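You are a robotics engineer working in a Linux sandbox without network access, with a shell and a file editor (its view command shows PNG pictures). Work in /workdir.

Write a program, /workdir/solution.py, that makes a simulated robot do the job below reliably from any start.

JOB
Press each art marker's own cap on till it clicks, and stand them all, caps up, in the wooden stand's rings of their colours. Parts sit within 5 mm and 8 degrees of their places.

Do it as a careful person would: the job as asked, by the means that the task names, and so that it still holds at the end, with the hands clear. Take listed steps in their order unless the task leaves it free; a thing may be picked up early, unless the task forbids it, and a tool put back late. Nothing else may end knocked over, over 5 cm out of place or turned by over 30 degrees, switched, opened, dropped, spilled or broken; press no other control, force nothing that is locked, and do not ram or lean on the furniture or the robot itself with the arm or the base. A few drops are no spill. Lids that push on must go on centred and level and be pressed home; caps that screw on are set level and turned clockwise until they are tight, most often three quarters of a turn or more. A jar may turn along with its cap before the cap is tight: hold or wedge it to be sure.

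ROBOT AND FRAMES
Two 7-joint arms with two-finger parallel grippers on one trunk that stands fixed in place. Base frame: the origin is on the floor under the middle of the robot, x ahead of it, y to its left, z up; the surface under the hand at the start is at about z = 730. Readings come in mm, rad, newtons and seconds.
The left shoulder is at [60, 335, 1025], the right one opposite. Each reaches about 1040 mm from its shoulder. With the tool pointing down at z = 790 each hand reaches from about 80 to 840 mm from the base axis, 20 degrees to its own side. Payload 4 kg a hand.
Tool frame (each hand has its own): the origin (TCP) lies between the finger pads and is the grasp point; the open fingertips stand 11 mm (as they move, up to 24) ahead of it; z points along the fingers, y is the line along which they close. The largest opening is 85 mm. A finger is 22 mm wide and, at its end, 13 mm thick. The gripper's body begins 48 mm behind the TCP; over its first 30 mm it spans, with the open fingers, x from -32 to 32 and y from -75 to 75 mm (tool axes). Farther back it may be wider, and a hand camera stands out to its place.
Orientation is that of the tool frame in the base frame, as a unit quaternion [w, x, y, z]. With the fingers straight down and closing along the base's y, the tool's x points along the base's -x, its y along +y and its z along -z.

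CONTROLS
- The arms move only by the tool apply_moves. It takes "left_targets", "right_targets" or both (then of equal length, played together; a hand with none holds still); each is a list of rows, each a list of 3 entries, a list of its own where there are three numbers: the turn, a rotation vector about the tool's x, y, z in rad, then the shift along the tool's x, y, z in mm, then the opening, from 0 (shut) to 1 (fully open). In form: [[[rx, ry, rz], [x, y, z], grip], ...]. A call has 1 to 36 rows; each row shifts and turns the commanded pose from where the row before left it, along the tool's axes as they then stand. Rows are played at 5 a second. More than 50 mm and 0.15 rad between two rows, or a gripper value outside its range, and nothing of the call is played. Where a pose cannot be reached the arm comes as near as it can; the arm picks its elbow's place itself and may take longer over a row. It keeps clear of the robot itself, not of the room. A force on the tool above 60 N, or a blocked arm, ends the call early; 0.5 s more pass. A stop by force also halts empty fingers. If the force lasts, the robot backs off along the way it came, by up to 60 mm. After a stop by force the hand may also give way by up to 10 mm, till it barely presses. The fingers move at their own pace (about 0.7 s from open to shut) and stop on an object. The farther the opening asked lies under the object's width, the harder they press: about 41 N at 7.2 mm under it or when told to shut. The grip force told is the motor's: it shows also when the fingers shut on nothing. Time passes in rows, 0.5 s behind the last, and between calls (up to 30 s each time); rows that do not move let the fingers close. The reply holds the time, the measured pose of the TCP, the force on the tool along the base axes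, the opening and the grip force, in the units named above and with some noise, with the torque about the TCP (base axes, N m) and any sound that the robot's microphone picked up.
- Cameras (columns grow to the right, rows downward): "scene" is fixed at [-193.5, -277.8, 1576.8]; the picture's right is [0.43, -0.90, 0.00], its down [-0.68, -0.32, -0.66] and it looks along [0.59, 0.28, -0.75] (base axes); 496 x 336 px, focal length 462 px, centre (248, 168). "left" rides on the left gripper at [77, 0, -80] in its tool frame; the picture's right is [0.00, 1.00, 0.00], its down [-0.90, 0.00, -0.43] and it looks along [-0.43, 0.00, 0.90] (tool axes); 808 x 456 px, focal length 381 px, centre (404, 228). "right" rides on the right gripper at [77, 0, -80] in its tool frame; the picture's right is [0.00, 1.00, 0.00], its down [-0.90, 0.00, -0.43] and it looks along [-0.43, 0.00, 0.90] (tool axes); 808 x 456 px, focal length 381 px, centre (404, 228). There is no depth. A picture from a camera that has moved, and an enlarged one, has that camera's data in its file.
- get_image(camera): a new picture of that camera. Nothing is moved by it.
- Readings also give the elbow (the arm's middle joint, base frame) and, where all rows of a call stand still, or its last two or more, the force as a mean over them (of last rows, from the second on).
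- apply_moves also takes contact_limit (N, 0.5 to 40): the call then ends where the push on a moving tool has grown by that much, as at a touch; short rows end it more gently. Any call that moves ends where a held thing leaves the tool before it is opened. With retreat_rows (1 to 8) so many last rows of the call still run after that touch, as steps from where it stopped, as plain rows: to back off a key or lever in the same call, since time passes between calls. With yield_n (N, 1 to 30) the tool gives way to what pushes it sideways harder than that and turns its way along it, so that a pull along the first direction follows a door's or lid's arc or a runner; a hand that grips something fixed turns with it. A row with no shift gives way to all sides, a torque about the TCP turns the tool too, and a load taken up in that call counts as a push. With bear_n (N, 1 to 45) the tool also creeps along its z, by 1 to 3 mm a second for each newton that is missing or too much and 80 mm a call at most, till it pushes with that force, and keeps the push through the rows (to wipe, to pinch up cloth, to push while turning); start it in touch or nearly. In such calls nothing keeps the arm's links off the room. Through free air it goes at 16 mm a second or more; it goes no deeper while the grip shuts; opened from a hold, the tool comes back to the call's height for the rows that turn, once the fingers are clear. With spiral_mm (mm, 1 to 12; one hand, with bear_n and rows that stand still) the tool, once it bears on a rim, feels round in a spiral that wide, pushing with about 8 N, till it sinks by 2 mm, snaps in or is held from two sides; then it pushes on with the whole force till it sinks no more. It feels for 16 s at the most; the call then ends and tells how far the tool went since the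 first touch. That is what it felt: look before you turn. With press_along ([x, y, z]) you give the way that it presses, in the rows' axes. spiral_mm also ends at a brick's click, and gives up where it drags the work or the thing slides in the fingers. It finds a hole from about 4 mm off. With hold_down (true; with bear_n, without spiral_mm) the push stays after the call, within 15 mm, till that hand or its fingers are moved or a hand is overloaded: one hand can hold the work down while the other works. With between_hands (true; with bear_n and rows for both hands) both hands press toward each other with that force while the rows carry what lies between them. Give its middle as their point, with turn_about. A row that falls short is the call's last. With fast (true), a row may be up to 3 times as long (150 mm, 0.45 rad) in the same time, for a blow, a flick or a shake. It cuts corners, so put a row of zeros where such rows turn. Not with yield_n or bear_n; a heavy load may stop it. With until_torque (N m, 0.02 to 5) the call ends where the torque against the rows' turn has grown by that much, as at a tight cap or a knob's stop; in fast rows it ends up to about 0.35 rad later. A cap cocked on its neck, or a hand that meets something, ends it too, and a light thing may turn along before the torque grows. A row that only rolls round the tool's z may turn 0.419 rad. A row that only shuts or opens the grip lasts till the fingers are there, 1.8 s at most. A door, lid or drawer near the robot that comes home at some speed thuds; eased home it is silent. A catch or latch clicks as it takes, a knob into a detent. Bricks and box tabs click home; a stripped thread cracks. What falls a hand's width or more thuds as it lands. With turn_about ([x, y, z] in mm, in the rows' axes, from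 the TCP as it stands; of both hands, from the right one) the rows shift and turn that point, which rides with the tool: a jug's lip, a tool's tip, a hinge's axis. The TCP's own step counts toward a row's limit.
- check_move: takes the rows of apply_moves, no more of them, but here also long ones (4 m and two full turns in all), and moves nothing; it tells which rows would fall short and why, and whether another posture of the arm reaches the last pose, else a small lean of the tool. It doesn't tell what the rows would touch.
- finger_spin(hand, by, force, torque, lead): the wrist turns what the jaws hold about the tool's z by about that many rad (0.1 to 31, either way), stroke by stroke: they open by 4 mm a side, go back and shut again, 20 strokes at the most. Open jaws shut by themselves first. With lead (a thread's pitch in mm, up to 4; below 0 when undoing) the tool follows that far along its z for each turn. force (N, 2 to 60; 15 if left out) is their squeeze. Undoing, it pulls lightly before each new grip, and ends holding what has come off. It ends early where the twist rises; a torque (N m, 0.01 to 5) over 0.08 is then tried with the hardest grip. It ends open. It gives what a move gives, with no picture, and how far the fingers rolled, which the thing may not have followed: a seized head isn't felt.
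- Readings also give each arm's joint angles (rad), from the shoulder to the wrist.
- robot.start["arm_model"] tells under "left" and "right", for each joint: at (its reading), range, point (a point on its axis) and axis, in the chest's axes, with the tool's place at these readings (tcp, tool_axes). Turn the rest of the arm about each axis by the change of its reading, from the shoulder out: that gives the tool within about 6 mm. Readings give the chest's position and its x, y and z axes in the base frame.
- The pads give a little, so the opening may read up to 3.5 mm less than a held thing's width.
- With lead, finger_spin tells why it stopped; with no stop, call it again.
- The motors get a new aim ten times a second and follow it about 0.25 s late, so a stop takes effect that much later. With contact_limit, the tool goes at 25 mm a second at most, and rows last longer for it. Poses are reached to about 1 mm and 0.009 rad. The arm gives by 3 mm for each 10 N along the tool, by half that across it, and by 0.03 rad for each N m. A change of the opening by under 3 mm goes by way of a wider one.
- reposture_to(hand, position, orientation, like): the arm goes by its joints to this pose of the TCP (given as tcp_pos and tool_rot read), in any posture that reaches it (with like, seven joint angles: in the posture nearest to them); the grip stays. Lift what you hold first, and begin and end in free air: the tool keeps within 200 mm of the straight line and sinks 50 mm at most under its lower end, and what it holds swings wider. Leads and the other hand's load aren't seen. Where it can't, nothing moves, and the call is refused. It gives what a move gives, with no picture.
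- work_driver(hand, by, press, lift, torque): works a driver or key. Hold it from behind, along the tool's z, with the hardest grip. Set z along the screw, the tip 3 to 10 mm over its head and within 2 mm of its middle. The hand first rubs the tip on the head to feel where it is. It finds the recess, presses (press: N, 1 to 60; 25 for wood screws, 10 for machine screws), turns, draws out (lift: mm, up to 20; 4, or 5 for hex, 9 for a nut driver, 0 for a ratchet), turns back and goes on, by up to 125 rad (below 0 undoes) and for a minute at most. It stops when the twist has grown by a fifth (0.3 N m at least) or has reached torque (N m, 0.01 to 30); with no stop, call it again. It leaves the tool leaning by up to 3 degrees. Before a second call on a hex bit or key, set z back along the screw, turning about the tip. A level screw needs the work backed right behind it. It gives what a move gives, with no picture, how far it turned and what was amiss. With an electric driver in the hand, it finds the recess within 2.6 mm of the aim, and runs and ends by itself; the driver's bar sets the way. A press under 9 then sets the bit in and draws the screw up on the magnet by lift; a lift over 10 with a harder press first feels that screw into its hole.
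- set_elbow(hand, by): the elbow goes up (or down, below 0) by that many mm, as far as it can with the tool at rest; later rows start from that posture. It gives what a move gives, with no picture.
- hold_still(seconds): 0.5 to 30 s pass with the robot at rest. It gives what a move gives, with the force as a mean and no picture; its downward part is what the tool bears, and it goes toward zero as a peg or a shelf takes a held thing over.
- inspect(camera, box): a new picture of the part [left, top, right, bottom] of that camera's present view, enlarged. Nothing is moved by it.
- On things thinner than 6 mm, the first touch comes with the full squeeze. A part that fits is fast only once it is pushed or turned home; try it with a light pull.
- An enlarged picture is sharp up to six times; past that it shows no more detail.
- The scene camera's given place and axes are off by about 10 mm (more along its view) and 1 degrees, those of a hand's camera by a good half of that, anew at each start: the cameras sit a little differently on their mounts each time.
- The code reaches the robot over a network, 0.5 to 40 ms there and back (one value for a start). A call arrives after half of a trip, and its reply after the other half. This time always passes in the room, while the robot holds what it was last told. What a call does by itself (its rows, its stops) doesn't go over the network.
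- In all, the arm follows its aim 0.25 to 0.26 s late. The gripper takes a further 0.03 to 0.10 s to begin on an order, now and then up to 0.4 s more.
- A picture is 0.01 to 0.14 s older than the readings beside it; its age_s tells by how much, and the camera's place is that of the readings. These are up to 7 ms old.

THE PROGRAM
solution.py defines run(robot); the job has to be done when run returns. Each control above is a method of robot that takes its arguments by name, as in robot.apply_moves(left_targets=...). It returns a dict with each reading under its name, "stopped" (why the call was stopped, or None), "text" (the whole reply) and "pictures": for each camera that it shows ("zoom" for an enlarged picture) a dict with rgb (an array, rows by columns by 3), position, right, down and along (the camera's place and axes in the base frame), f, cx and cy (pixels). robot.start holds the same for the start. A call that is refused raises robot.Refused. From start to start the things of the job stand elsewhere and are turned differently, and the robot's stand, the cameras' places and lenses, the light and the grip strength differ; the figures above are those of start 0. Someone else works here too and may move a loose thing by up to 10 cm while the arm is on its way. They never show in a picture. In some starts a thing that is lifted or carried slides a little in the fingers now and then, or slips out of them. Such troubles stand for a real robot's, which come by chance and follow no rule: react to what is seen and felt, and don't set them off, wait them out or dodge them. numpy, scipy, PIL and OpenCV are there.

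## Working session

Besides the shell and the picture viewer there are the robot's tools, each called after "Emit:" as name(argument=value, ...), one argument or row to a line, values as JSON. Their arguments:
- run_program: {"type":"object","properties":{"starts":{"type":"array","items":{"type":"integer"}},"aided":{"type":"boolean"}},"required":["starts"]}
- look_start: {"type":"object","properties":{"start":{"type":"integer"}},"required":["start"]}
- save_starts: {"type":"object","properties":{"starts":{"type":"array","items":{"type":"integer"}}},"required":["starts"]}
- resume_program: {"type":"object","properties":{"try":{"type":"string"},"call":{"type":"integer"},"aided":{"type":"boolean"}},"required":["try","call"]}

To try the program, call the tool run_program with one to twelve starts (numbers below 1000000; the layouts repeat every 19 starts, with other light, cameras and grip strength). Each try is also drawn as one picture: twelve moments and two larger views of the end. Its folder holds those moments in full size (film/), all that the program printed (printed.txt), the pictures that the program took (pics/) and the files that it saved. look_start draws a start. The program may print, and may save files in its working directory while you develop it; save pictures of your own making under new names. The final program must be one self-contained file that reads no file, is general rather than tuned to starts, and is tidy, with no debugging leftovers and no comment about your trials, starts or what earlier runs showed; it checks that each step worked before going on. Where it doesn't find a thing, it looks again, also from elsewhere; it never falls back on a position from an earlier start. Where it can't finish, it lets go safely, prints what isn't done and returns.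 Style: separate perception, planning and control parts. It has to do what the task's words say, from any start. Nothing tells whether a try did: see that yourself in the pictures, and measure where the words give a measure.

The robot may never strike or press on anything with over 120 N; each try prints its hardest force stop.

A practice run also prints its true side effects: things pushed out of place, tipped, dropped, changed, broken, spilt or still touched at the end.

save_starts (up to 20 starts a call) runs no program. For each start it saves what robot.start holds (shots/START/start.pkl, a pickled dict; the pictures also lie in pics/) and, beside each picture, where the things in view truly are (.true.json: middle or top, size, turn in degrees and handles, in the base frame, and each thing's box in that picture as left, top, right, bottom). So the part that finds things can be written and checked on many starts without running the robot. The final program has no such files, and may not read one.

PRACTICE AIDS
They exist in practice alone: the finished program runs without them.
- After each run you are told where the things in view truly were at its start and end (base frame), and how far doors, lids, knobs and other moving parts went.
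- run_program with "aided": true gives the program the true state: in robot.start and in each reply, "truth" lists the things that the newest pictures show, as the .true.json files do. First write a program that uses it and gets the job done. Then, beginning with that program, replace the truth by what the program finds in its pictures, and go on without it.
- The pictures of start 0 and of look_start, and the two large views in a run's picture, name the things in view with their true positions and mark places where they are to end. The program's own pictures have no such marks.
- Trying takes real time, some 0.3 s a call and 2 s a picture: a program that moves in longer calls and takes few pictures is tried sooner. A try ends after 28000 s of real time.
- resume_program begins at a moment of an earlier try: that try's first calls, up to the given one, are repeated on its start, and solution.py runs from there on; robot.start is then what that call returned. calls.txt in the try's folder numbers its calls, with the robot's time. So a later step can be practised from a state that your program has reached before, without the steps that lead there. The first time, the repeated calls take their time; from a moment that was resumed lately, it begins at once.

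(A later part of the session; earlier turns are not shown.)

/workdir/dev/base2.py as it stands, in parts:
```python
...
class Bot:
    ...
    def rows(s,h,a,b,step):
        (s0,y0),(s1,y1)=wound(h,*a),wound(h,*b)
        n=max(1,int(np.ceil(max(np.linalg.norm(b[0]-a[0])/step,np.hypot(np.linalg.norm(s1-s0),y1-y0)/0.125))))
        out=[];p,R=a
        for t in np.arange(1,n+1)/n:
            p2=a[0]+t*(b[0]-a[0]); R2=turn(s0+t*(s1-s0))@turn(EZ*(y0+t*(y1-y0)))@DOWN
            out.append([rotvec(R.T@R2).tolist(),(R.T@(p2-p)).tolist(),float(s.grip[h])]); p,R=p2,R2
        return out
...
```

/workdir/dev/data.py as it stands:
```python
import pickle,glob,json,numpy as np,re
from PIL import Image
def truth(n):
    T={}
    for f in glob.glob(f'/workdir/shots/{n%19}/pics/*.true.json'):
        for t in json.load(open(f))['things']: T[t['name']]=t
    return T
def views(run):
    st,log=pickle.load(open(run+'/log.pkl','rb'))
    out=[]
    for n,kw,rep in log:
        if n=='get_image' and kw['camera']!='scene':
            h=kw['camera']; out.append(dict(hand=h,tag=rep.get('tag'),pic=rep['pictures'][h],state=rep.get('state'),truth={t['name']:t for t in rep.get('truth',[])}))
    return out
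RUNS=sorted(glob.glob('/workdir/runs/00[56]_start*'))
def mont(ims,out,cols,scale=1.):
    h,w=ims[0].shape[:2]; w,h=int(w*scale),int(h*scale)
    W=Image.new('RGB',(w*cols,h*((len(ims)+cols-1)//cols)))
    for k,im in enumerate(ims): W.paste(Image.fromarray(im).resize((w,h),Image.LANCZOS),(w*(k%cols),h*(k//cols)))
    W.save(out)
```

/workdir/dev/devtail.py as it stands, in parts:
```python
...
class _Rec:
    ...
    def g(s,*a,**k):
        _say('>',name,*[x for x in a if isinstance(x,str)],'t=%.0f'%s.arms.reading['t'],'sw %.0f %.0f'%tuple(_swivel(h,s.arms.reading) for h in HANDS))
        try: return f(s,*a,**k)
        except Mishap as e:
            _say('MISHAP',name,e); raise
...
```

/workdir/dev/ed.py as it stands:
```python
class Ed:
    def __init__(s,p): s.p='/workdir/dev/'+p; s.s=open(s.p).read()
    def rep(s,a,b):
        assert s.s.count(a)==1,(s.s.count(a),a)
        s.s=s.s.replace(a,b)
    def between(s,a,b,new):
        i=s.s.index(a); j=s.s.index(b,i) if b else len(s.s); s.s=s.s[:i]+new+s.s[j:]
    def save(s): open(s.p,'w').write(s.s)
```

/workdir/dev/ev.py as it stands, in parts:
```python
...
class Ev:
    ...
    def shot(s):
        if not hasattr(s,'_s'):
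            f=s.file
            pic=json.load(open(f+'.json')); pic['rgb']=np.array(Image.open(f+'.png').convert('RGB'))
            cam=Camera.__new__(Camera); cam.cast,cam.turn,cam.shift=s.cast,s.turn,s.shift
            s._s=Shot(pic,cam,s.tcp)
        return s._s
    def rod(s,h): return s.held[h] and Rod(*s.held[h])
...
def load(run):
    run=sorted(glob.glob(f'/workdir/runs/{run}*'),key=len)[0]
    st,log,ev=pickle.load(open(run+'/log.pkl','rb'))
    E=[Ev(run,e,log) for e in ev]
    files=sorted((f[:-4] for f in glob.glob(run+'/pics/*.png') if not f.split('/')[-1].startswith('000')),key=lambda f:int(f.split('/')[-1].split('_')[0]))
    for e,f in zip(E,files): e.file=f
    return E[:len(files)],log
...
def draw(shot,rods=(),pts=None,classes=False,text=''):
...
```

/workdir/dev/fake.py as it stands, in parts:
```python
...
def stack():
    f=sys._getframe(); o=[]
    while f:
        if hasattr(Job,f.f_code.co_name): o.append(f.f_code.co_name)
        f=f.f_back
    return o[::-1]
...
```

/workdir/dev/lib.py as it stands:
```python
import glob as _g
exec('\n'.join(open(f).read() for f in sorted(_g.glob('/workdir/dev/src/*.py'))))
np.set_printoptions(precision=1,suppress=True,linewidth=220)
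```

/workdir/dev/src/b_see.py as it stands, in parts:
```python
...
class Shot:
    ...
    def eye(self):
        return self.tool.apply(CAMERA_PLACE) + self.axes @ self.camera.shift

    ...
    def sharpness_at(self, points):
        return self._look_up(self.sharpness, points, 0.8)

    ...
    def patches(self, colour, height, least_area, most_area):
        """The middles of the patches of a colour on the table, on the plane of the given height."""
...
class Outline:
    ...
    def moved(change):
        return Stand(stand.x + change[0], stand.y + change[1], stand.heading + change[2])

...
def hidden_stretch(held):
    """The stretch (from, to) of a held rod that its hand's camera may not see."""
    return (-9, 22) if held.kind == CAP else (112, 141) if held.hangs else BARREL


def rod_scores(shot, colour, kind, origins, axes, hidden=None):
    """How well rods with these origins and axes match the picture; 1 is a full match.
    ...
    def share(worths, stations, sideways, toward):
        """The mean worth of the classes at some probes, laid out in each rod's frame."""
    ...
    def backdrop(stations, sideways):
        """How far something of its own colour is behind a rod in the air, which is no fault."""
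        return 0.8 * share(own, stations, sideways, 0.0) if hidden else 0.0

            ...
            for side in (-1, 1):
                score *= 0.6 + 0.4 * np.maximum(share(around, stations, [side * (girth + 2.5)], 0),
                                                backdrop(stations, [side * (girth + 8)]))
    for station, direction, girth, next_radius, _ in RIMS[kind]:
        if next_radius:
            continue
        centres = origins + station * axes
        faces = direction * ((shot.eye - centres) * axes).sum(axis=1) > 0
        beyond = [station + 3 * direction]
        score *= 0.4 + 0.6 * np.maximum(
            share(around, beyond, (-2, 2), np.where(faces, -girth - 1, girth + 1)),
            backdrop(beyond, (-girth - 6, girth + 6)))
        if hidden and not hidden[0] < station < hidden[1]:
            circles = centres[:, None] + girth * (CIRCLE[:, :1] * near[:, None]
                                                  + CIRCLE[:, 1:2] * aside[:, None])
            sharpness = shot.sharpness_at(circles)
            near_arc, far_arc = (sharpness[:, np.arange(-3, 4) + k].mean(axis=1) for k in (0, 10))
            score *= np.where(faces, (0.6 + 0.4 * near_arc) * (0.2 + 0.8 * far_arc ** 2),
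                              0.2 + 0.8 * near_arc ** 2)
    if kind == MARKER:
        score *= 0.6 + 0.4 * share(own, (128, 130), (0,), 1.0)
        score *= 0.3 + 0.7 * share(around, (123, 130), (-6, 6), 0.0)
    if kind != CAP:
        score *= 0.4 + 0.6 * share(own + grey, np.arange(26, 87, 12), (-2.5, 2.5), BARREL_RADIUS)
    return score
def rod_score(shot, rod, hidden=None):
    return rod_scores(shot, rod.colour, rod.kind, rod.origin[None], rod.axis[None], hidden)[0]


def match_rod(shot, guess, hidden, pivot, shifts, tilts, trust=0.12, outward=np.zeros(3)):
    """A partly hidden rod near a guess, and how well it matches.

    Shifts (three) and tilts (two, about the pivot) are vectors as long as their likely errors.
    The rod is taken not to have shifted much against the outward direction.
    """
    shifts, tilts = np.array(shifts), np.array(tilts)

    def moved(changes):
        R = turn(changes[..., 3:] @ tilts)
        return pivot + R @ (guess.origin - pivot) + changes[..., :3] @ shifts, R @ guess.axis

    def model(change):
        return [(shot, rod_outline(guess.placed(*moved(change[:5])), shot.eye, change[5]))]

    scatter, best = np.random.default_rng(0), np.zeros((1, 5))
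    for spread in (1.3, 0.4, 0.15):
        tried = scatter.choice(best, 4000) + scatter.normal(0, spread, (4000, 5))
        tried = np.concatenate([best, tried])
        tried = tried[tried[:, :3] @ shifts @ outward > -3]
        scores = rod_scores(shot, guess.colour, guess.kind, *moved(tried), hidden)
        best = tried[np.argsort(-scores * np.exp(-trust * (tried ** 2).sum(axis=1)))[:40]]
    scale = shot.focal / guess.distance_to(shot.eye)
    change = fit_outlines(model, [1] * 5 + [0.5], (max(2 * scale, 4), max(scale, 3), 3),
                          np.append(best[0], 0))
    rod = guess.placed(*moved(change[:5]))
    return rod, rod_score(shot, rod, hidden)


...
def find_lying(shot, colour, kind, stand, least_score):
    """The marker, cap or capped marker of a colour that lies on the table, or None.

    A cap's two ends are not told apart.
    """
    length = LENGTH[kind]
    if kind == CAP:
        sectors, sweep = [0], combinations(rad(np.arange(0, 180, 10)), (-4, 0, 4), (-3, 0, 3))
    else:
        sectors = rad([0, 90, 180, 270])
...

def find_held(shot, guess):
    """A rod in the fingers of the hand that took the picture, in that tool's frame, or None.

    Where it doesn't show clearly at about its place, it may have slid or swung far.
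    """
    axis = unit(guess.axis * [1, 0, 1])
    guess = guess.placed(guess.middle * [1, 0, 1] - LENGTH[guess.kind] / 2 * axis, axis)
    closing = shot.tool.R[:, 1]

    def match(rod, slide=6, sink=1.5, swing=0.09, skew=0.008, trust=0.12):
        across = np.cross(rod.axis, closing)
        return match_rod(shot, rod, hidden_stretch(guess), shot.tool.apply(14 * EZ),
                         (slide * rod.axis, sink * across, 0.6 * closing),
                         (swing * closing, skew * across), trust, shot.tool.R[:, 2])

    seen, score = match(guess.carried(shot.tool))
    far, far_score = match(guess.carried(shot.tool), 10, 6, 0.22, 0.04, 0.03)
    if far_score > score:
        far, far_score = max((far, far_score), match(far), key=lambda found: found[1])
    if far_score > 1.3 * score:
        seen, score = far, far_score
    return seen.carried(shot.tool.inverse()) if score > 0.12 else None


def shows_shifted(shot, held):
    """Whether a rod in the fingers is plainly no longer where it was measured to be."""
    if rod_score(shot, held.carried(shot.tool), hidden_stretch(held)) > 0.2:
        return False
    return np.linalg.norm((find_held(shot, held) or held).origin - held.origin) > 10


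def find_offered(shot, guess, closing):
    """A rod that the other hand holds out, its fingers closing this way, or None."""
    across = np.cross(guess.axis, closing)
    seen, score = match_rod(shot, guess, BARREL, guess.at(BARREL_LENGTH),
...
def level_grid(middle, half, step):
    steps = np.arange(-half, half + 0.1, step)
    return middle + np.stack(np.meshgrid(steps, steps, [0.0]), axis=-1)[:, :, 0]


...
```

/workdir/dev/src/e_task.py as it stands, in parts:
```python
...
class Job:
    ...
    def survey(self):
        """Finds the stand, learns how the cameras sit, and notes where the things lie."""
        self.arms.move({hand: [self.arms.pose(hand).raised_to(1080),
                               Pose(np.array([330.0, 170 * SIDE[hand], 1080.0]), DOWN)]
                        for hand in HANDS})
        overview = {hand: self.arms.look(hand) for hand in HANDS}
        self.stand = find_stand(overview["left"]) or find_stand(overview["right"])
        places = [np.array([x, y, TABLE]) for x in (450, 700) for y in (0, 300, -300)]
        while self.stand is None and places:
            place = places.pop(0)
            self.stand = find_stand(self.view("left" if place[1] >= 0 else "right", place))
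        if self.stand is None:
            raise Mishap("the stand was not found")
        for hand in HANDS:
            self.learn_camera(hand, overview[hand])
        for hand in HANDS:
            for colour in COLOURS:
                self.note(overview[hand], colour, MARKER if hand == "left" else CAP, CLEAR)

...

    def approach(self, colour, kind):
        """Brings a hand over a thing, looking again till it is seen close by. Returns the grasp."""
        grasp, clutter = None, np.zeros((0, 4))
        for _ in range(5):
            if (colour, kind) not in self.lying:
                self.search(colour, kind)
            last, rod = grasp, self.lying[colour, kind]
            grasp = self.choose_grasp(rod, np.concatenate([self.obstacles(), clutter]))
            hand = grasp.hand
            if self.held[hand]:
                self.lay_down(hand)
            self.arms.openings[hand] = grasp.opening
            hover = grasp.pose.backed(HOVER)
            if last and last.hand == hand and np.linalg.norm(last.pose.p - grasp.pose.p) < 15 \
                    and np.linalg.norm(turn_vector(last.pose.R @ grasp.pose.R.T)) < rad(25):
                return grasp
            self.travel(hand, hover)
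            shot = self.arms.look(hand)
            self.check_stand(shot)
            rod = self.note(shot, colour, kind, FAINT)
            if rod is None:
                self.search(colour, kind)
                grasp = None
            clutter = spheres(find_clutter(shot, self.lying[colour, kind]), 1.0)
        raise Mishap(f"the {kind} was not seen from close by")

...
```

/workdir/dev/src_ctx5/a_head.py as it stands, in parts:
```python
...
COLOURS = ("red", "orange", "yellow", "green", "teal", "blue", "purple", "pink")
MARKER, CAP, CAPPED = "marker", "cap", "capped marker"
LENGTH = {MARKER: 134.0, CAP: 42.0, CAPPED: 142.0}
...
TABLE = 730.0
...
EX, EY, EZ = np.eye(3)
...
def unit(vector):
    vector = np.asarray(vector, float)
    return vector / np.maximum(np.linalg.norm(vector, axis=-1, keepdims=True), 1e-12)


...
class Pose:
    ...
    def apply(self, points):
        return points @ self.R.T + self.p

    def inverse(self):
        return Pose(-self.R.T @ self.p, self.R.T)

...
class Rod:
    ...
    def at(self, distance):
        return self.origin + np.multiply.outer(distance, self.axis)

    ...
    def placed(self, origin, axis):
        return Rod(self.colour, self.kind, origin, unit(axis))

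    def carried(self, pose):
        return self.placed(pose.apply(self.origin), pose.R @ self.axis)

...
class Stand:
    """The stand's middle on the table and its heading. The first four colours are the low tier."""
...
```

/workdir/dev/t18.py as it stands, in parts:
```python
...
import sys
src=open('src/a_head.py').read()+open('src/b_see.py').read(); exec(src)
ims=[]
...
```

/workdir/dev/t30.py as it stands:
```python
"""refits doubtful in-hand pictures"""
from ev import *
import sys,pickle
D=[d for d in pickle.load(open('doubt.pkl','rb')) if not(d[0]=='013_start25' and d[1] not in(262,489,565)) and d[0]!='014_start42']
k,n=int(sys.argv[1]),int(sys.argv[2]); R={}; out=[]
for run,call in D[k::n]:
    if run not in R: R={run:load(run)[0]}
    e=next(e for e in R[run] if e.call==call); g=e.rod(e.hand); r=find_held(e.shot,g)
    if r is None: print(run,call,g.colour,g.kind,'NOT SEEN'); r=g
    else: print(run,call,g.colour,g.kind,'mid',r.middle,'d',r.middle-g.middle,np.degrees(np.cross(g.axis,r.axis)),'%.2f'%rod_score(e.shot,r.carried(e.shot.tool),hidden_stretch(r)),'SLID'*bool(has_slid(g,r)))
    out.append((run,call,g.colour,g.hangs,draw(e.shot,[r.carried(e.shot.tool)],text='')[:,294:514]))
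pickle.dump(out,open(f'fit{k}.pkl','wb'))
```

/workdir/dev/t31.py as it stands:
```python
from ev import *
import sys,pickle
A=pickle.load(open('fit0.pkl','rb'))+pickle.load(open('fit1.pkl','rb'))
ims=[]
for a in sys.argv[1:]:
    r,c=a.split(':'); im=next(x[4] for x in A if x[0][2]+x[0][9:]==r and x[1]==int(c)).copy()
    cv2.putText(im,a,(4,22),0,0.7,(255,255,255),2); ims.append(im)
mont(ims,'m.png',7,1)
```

View /workdir/dev/m.png

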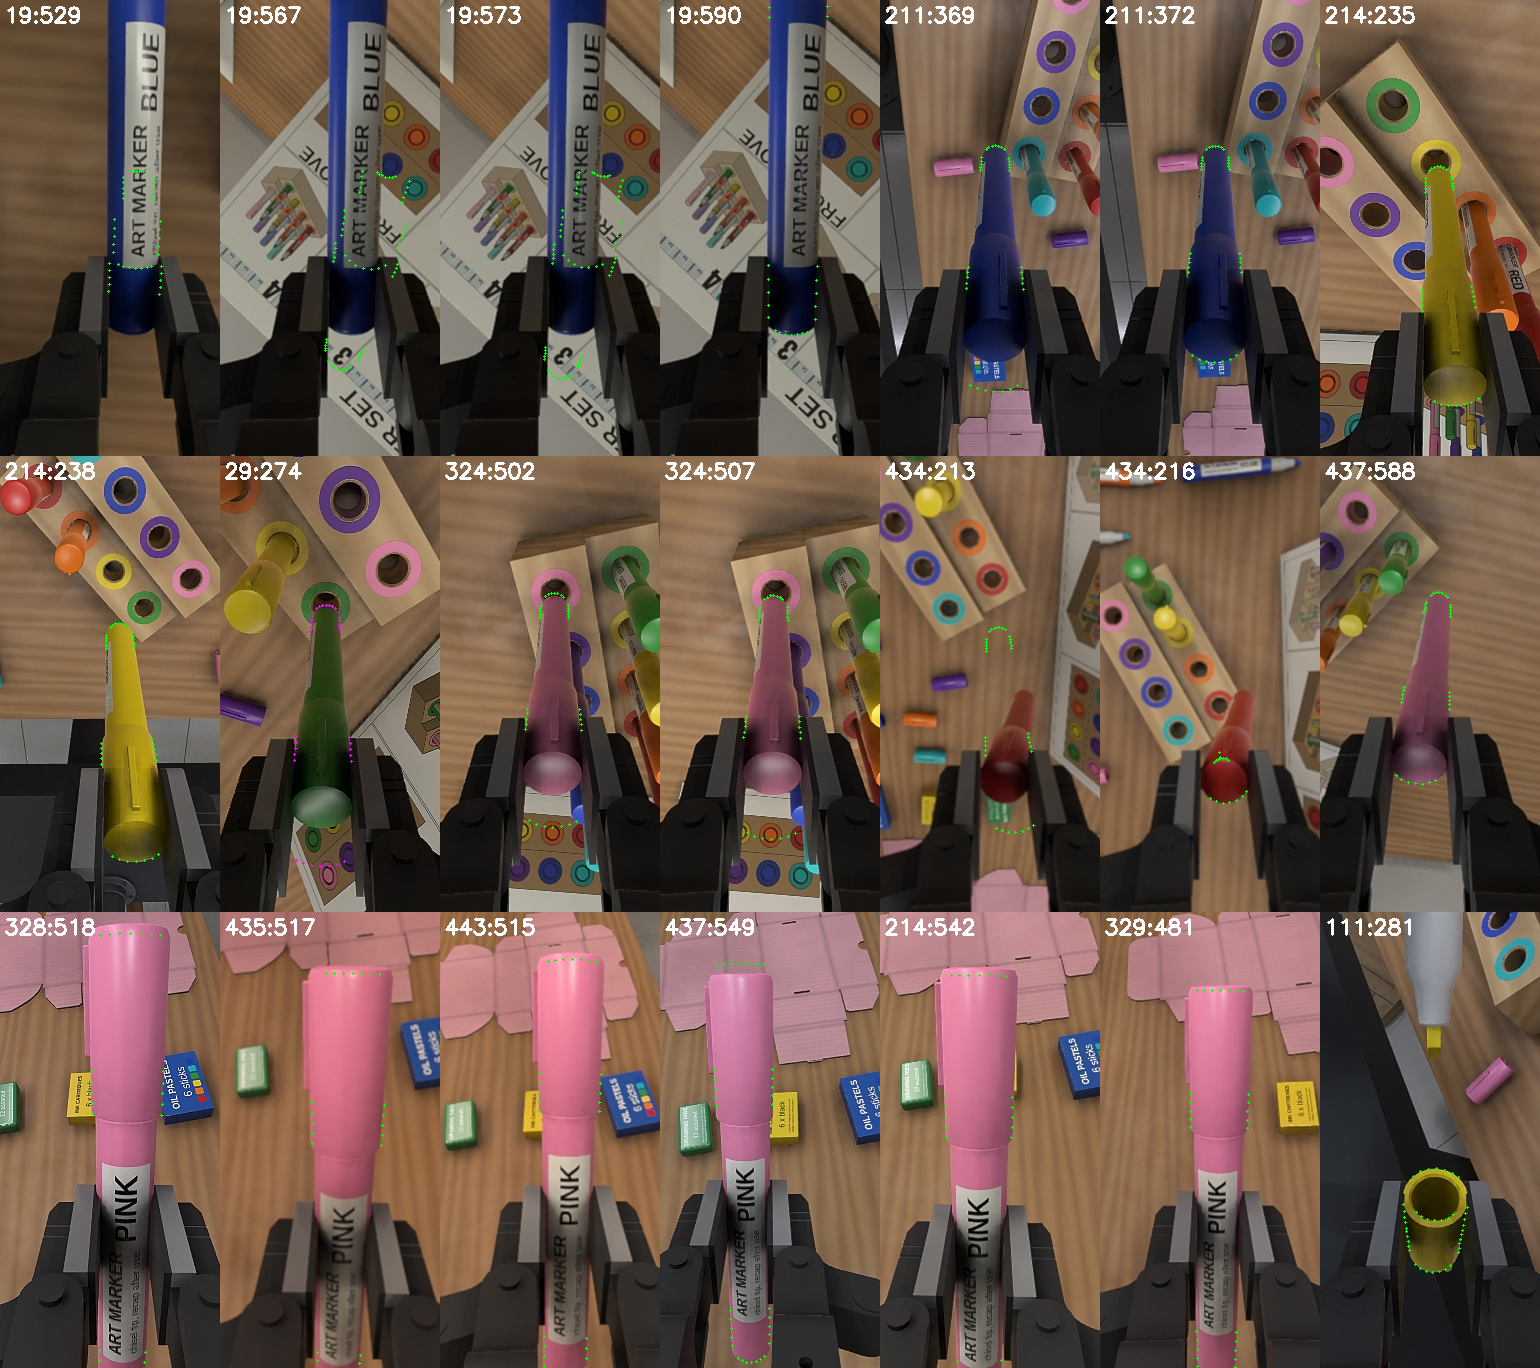

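```bash
cd /workdir/dev; cat > t32.py <<'E'
from ev import *
ims=[]
for run,call in (('014_start34',213),('014_start34',216),('014_start33',335)):
    e=next(e for e in load(run)[0] if e.call==call); g=e.rod('right'); s=e.shot
    rng=np.random.default_rng(0); n=60000
    def mk(c):
        ax=np.stack([np.sin(c[:,0]),np.sin(c[:,1]),-np.cos(c[:,0])*np.cos(c[:,1])],1); ax=unit(ax)
        end=c[:,2:5]; return s.tool.apply(end-142*ax),ax@s.tool.R.T
    c=np.column_stack([rng.uniform(-.3,.7,n),rng.uniform(-.15,.15,n),rng.uniform(-10,10,n),rng.normal(0,.7,n),rng.uniform(0,24,n)])
    for sp in (1,.3,.1):
        sc=rod_scores(s,g.colour,g.kind,*mk(c),(112,141)); b=c[np.argsort(-sc)[:30]]; best=sc.max()
        c=np.concatenate([b,rng.choice(b,5000)+sp*rng.normal(0,1,(5000,5))*[.03,.02,2,.5,2]])
    print(run,call,np.degrees(b[0,:2]),b[0,2:],best)
    o,a=mk(b[:1]); r=g.placed(o[0],a[0])
    for cl in (False,True): ims.append(cv2.resize(draw(s,[r],classes=cl)[170:400,330:490],None,fx=2,fy=2))
mont(ims,'m.png',6,.85)
E
python t32.py
```

```text
014_start34 213 [14.5 -8.4] [-4.9 -1.3 20.4] 0.5595439440468457
014_start34 216 [36.8 -2.3] [ 2.2  0.3 17.5] 0.8464
014_start33 335 [38.5 -1.5] [8.4 0.2 6. ] 0.7350922605133057
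```

View /workdir/dev/m.png

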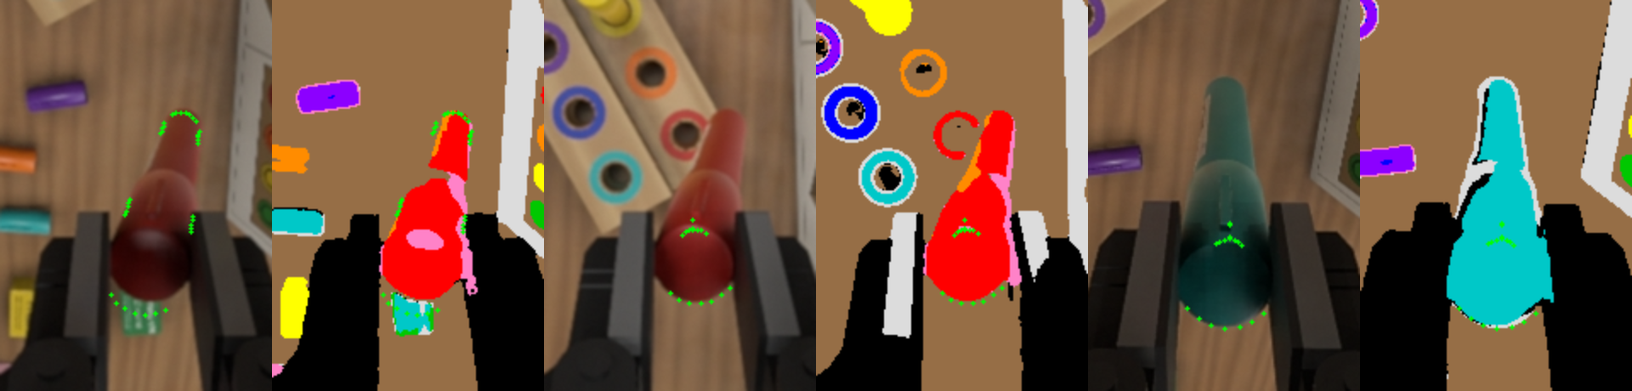

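```bash
cd /workdir/dev; python - <<'E'
from ed import Ed
e=Ed('src/b_see.py')
e.rep('''        beyond = [station + 3 * direction]
        score *= 0.4 + 0.6 * np.maximum(
            share(around, beyond, (-2, 2), np.where(faces, -girth - 1, girth + 1)),
            backdrop(beyond, (-girth - 6, girth + 6)))
''','''        beyond = [station + 3 * direction]
        masked = backdrop(beyond, (-girth - 6, girth + 6))
        score *= 0.4 + 0.6 * np.maximum(
            share(around, beyond, (-2, 2), np.where(faces, -girth - 1, girth + 1)), masked)
''')
e.rep('''            sharpness = shot.sharpness_at(circles)
''','''            sharpness = np.maximum(shot.sharpness_at(circles), 0.8 * masked[:, None])
''')
e.rep('''def match_rod(shot, guess, hidden, pivot, shifts, tilts, trust=0.12, outward=np.zeros(3)):
    """A partly hidden rod near a guess, and how well it matches.

    Shifts (three) and tilts (two, about the pivot) are vectors as long as their likely errors.
    The rod is taken not to have shifted much against the outward direction.
    """''','''def match_rod(shot, guess, hidden, pivot, shifts, tilts, trust=0.12, possible=None):
    """A partly hidden rod near a guess, and how well it matches.

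    Shifts (three) and tilts (two, about the pivot) are vectors as long as their likely errors.
    A test of origins and axes may tell which poses are possible at all.
    """''')
e.rep('''        tried = tried[tried[:, :3] @ shifts @ outward > -3]
        scores = rod_scores(shot, guess.colour, guess.kind, *moved(tried), hidden)
''','''        scores = rod_scores(shot, guess.colour, guess.kind, *moved(tried), hidden)
        scores *= possible(*moved(tried)) if possible else 1.0
''')
e.between('def find_held(shot, guess):','def shows_shifted','''def find_held(shot, guess):
    """A rod in the fingers of the hand that took the picture, in that tool's frame, or None.

    Where it doesn't show clearly at about its place, it may have slid or swung far.
    """
    axis = unit(guess.axis * [1, 0, 1])
    guess = guess.placed(guess.middle * [1, 0, 1] - LENGTH[guess.kind] / 2 * axis, axis)
    forward, closing, outward = shot.tool.R.T
    pads = 14 * EZ

    def possible(origins, axes):
        """A rod does not slide deeper into the hand, and none is told from its end alone."""
        gripped = origins + (pads - guess.origin) @ guess.axis * axes
        depths = (gripped - shot.tool.apply(pads)) @ outward
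        was = np.cross(guess.axis, np.cross(guess.origin - pads, guess.axis))[2]
        return (depths > was - 4) & ~(guess.hangs & (axes @ forward > 0.42))

    def match(rod, slide=6, sink=1.5, swing=0.09, skew=0.008, trust=0.12):
        across = np.cross(rod.axis, closing)
        return match_rod(shot, rod, hidden_stretch(guess), shot.tool.apply(pads),
                         (slide * rod.axis, sink * across, 0.6 * closing),
                         (swing * closing, skew * across), trust, possible)

    seen, score = match(guess.carried(shot.tool))
    spreads = (10, 4, 0.18, 0.06) if guess.hangs else (16, 6, 0.22, 0.008)
    far, far_score = match(guess.carried(shot.tool), *spreads, 0.03)
    if far_score > score:
        far, far_score = max((far, far_score), match(far), key=lambda found: found[1])
    if far_score > 1.3 * score:
        seen, score = far, far_score
    return seen.carried(shot.tool.inverse()) if score > 0.12 else None


''')
e.rep('''        gripped = origins + (pads - guess.origin) @ guess.axis * axes
        depths = (gripped - shot.tool.apply(pads)) @ outward
        was = np.cross(guess.axis, np.cross(guess.origin - pads, guess.axis))[2]
        return (depths > was - 4) & ~(guess.hangs & (axes @ forward > 0.42))
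''','''        shifts = origins + station * axes - shot.tool.apply(guess.at(station))
        return (shifts @ outward > -4) & ~(guess.hangs & (axes @ forward > 0.42))
''')
e.rep('''    pads = 14 * EZ
''','''    pads = 14 * EZ
    station = (pads - guess.origin) @ guess.axis
''')
e.save()
E
(python t30.py 0 2 > o1 2>&1 & python t30.py 1 2 > o2 2>&1; wait); sort o1 o2 | sed 's/capped marker/C/; s/_start/_/'; python t31.py 19:529 19:567 19:573 19:590 211:369 211:372 214:235 214:238 29:274 324:502 324:507 434:213 434:216 437:588 328:518 435:517 443:515 437:549 433:335 329:481 111:281
```

```text
011_11 281 yellow cap mid [-6.3 -0.  23.1] d [-6.3 -0.2  6.6] [ 0.1 32.1  0.4] 1.00 SLID
011_11 286 yellow cap mid [-6.2 -0.  23. ] d [ 1.3 -0.1  6.8] [ 0.  27.   0.1] 0.92 SLID
011_11 292 yellow cap mid [-5.  -0.1 20.4] d [ 0.3 -0.1  2.9] [0.2 6.5 0.5] 0.77 
011_2 472 orange C mid [ 7.6  0.  75.4] d [ 4.2 -0.4 -1. ] [ 0.5  3.5 -0.1] 0.21 
011_5 206 orange C mid [ 5.8 -0.6 81.1] d [ 0.9 -0.1  6.6] [ 0.5  0.  -0. ] 0.91 SLID
011_5 649 pink C mid [ 3.9 -0.  18.8] d [-0.1  0.3 -0.1] [-0. -1.  0.] 0.30 
011_8 200 orange C mid [13.4 -1.  75.7] d [ 9.2 -0.8 -1.8] [ 1.1  8.8 -0.1] 0.29 SLID
011_9 529 blue marker mid [49.8  0.2 35.4] d [49.3 -0.4 16. ] [ 0.2  3.7 -0.7] 0.41 SLID
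011_9 567 blue marker mid [55.  -0.  28.3] d [38.9  0.6  9. ] [  0.1 -11.6  -1. ] 0.43 SLID
011_9 573 blue marker mid [55.8 -0.1 27.8] d [39.4  0.5 10.2] [  0.1 -16.3  -0.9] 0.43 SLID
011_9 590 blue marker mid [54.7  0.  29.8] d [-0.7 -0.1  9.1] [-0.1 -9.4  0.1] 0.43 SLID
012_11 369 blue C mid [ 5.   0.5 70.4] d [ 0.7  0.4 -4.8] [-0.7  1.2  0.1] 0.53 
012_11 372 blue C mid [ 4.9  0.6 76.3] d [-0.3  0.1  9.1] [ 0.  -1.7  0. ] 0.37 SLID
012_11 480 pink C mid [ 3.3 -0.1 16.7] d [-0.  -0.1  0. ] [-0.  -1.2  0. ] 0.20 
012_14 235 yellow C mid [ 6.6 -0.8 76. ] d [ 0.6 -0.1  1.8] [ 0.2  0.1 -0. ] 0.30 
012_14 238 yellow C mid [ 8.8 -0.7 72.7] d [-1.3 -0.1  9.6] [-0.3 -1.5  0. ] 0.98 SLID
012_14 542 pink C mid [ 4.  -0.  17.6] d [-0.  -1.1  0. ] [ 0.  -1.8 -0.1] 0.27 
012_14 556 pink C mid [ 6.4  0.1 73.9] d [-0.2 -0.   6.5] [-0.1 -1.2  0. ] 1.00 SLID
012_15 482 pink C mid [ 2.5 -0.1 17.7] d [-0.   0.1 -0. ] [ 0.  -0.7 -0. ] 0.26 
012_15 86 yellow C mid [ 8.6  0.3 78.9] d [ 4.3 -0.1  8. ] [ 0.2  2.3 -0. ] 0.38 SLID
012_7 546 pink C mid [ 3.4 -0.  16.8] d [-0.  -0.3 -0. ] [ 0.  -1.2  0. ] 0.32 
012_9 274 green C mid [ 5.1  0.4 73.2] d [ 0.6 -0.  -5.4] [ 0.  1. -0.] 0.64 
012_9 510 pink C mid [ 3.8 -0.1 16.7] d [ 0.2  0.1 -1. ] [-0.  -0.3  0.1] 0.18 
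013_21 522 pink C mid [ 4.1 -0.2 16.4] d [ 0.4 -0.8 -0.6] [ 0.  -1.7 -0. ] 0.25 
013_23 715 pink C mid [ 4.3  0.  15.9] d [-0.8 -0.3  0. ] [ 0.  -1.4 -0. ] 0.41 
013_24 484 pink C mid [ 3.8 -0.1 18.4] d [-0.1 -0.2  0. ] [ 0.  -1.5 -0. ] 0.25 
013_24 502 pink C mid [ 5.7  1.1 73.2] d [ 0.3 -0.2 -3. ] [ 0.2  0.6 -0. ] 0.43 
013_24 507 pink C mid [ 7.   0.9 67.1] d [ 1.7 -0.3 -7.7] [ 0.   0.5 -0. ] 0.67 SLID
013_25 262 green C mid [ 8.6  1.1 76.7] d [-8.5  0.7  2.5] [-0.8 -8.4  0.3] 0.71 SLID
013_25 489 purple C mid [10.4  1.5 75.8] d [-6.3  0.5 -0. ] [-0.7 -8.7  0.4] 0.75 SLID
013_25 565 pink C mid [12.6  1.3 75.9] d [-6.6  0.5  1.7] [-0.6 -6.9  0.3] 0.72 SLID
013_26 508 pink C mid [ 2.9 -0.  17.1] d [ 0.  -0.1 -0. ] [-0.   0.8  0.1] 0.30 
013_27 518 pink C mid [ 4.1  0.1 16.4] d [ 0.1 -0.1 -0.8] [-0.  -1.2  0.2] 0.40 
013_28 518 pink C NOT SEEN
013_29 481 pink C mid [ 4.2 -0.  18.9] d [-0.1 -0.7  0. ] [ 0.  -1.4 -0.1] 0.43 
013_30 505 pink C mid [ 2.  -0.1 17. ] d [-0.   0.9 -0. ] [ 0.  -0.9 -0.2] 0.18 
013_31 524 pink C mid [ 4.5 -0.1 17.3] d [0.1 0.1 0.1] [-0.  -1.   0.1] 0.27 
013_32 503 pink C mid [ 5.1 -0.  18. ] d [-0.  0. -0.] [-0.  -1.1  0. ] 0.28 
014_33 335 teal C mid [-13.6   1.7  81.6] d [-17.5   0.8   6.8] [ -1.4 -16.6   0. ] 0.21 SLID
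014_33 338 teal C mid [-13.8   1.4  82. ] d [-2.5  0.9 16. ] [-0.8 -3.2 -0.1] 0.34 SLID
014_33 506 pink C mid [ 3.8 -0.1 17.5] d [-0.  -0.7 -0. ] [-0.  -1.1  0. ] 0.35 
014_34 213 red C mid [-16.2   7.9  77.3] d [-21.6   6.4   2.5] [ -9.3 -18.7   0.7] 0.33 SLID
014_34 216 red C mid [-17.3   6.5  73.3] d [13.4  5.2 13.7] [-6.6 11.6 -3. ] 0.22 SLID
014_34 219 red C mid [-22.2   7.2  80.4] d [8.2 4.9 5.1] [-3.7  8.2 -2.5] 0.12 SLID
014_34 531 pink C mid [ 4.5 -0.  18.6] d [-0.   0.2 -0.1] [ 0.  -0.5 -0.1] 0.40 
014_35 517 pink C mid [ 4.  -0.2 15.1] d [ 1.2 -0.6 -1.1] [ 0.  -2.6  0.3] 0.35 
014_37 549 pink C mid [ 8.6 -0.1 18.4] d [ 3.7 -0.5  0.4] [ 0.  -1.1 -0.1] 0.31 
014_37 554 pink C mid [16.3  0.2  9.3] d [-0.3 -0.  -0.1] [-0.   0.2  0. ] 0.29 
014_37 565 pink C mid [16.5  0.2  9.3] d [-0.1 -0.  -0.1] [ 0.   0.3 -0. ] 0.25 
014_37 574 pink C mid [16.3  0.2  9.2] d [-0.3 -0.  -0.2] [0.  0.5 0. ] 0.29 
014_37 588 pink C mid [ 4.1  4.4 87.2] d [ 1.6  8.1 11.5] [-3.8  0.3  0.3] 0.79 SLID
014_37 604 pink C mid [14.2  0.2 15.8] d [ 5.2 -0.9 -0.1] [0.  2.5 1. ] 0.26 
014_38 575 pink C mid [ 4.9 -0.1 17.7] d [-0.  -0.3  0. ] [ 0.  -1.2 -0. ] 0.38 
014_39 515 pink C mid [ 4.4  0.1 19.7] d [ 0.5 -0.2 -0. ] [ 0.   0.4 -0.1] 0.16 
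014_43 515 pink C mid [ 5.8 -0.1 18.6] d [ 0.3 -0.2 -0.6] [ 0.  -1.2  0. ] 0.21 
014_44 286 green C mid [ 5.1  0.4 73.7] d [-12.2   0.1   1. ] [ -0.1 -10.4   0.1] 0.80 SLID
014_44 566 pink C mid [ 8.2  0.8 75.3] d [-8.3 -0.1  2.2] [-0.1 -8.5  0.2] 0.89 SLID
```

View /workdir/dev/m.png

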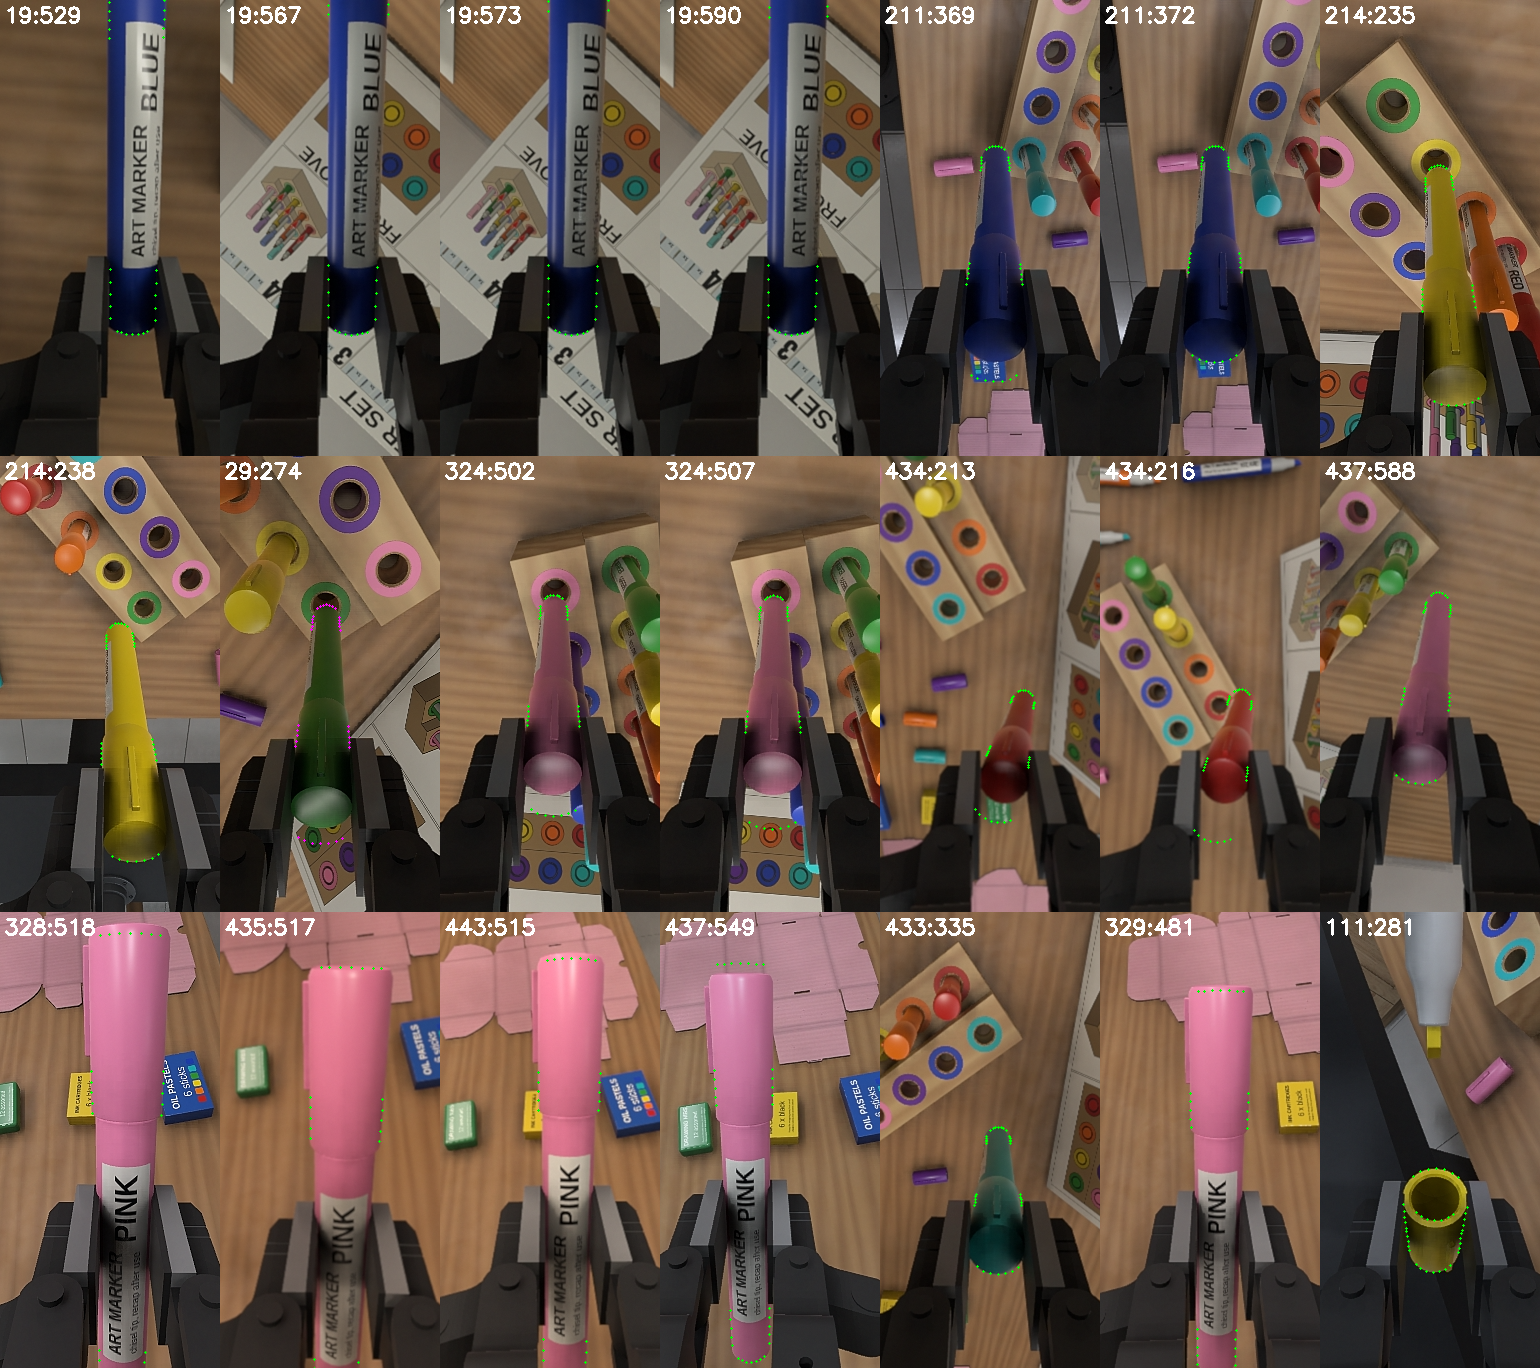

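```bash
cd /workdir/dev; cat > t33.py <<'E'
from ev import *
import sys
def upright(shot,colour):
    best=(0,None)
    for p in shot.patches(colour,TABLE+21,150,3500)[:7]:
        o=level_grid(np.append(p[:2],TABLE),7.5,1.5).reshape(-1,3)
        sc=rod_scores(shot,colour,CAP,o,np.tile(EZ,(len(o),1)))
        if sc.max()>best[0]: best=(sc.max(),o[sc>sc.max()-.02].mean(axis=0))
    return best
for run in sys.argv[1:]:
    E,log=load(run); rows=[]
    for e in E:
        if e.where[-1] not in('approach','view') or 'learn_camera' in e.where or 'inspect' in e.where: continue
        s=e.shot
        for c in COLOURS:
            if c in e.standing or any(h and h[0]==c and h[1]!=MARKER for h in e.held.values()): continue
            if e.hand=='left' and not(run.endswith('42') and c=='purple'): continue
            r=find_lying(s,c,CAP,Stand(*e.stand),0.0); ls=rod_score(s,r) if r else 0
            us,o=upright(s,c)
            if o is None: continue
            th=np.degrees(np.arctan2(np.linalg.norm((o-s.eye)[:2]),s.eye[2]-750))
            up=run.endswith('42') and c=='purple' and 457<e.call<1200
            if up or (us>0.6 and us>ls-0.25): print(run,e.call,e.where[-1],c,'UP' if up else '  ','lying %.2f upright %.2f'%(ls,us),'angle %.0f'%th,o[:2])
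            rows.append(ls)
    print(run,len(rows))
E
(python t33.py 014_start42 > o1 2>&1 & python t33.py 014_start35 014_start36 014_start41 014_start44 014_start40 014_start39 > o2 2>&1; wait); awk '$6>0.3 || $7>0.3 || $9>0.3' o1 | cut -c12- | head -90; cut -c5- o2
```

```text
 30 view purple    lying 0.28 upright 0.91 angle 24 [270.9 268.3]
ror: 'NoneType' object has no attribute 'cos'
xception was the direct cause of the following exception:
rkdir/dev/t33.py", line 18, in <module>
ring>", line 691, in find_lying
ring>", line 64, in level
loop of ufunc does not support argument 0 of type NoneType which has no callable cos method
start35 109 approach blue    lying 0.81 upright 1.00 angle 33 [ 280.1 -266.6]
start35 176 approach yellow    lying 1.00 upright 1.00 angle 43 [ 254.6 -315.9]
ibuteError: 'NoneType' object has no attribute 'cos'

above exception was the direct cause of the following exception:

eback (most recent call last):
le "/workdir/dev/t33.py", line 18, in <module>
r=find_lying(s,c,CAP,Stand(*e.stand),0.0); ls=rod_score(s,r) if r else 0
le "<string>", line 691, in find_lying
le "<string>", line 64, in level
Error: loop of ufunc does not support argument 0 of type NoneType which has no callable cos method
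```

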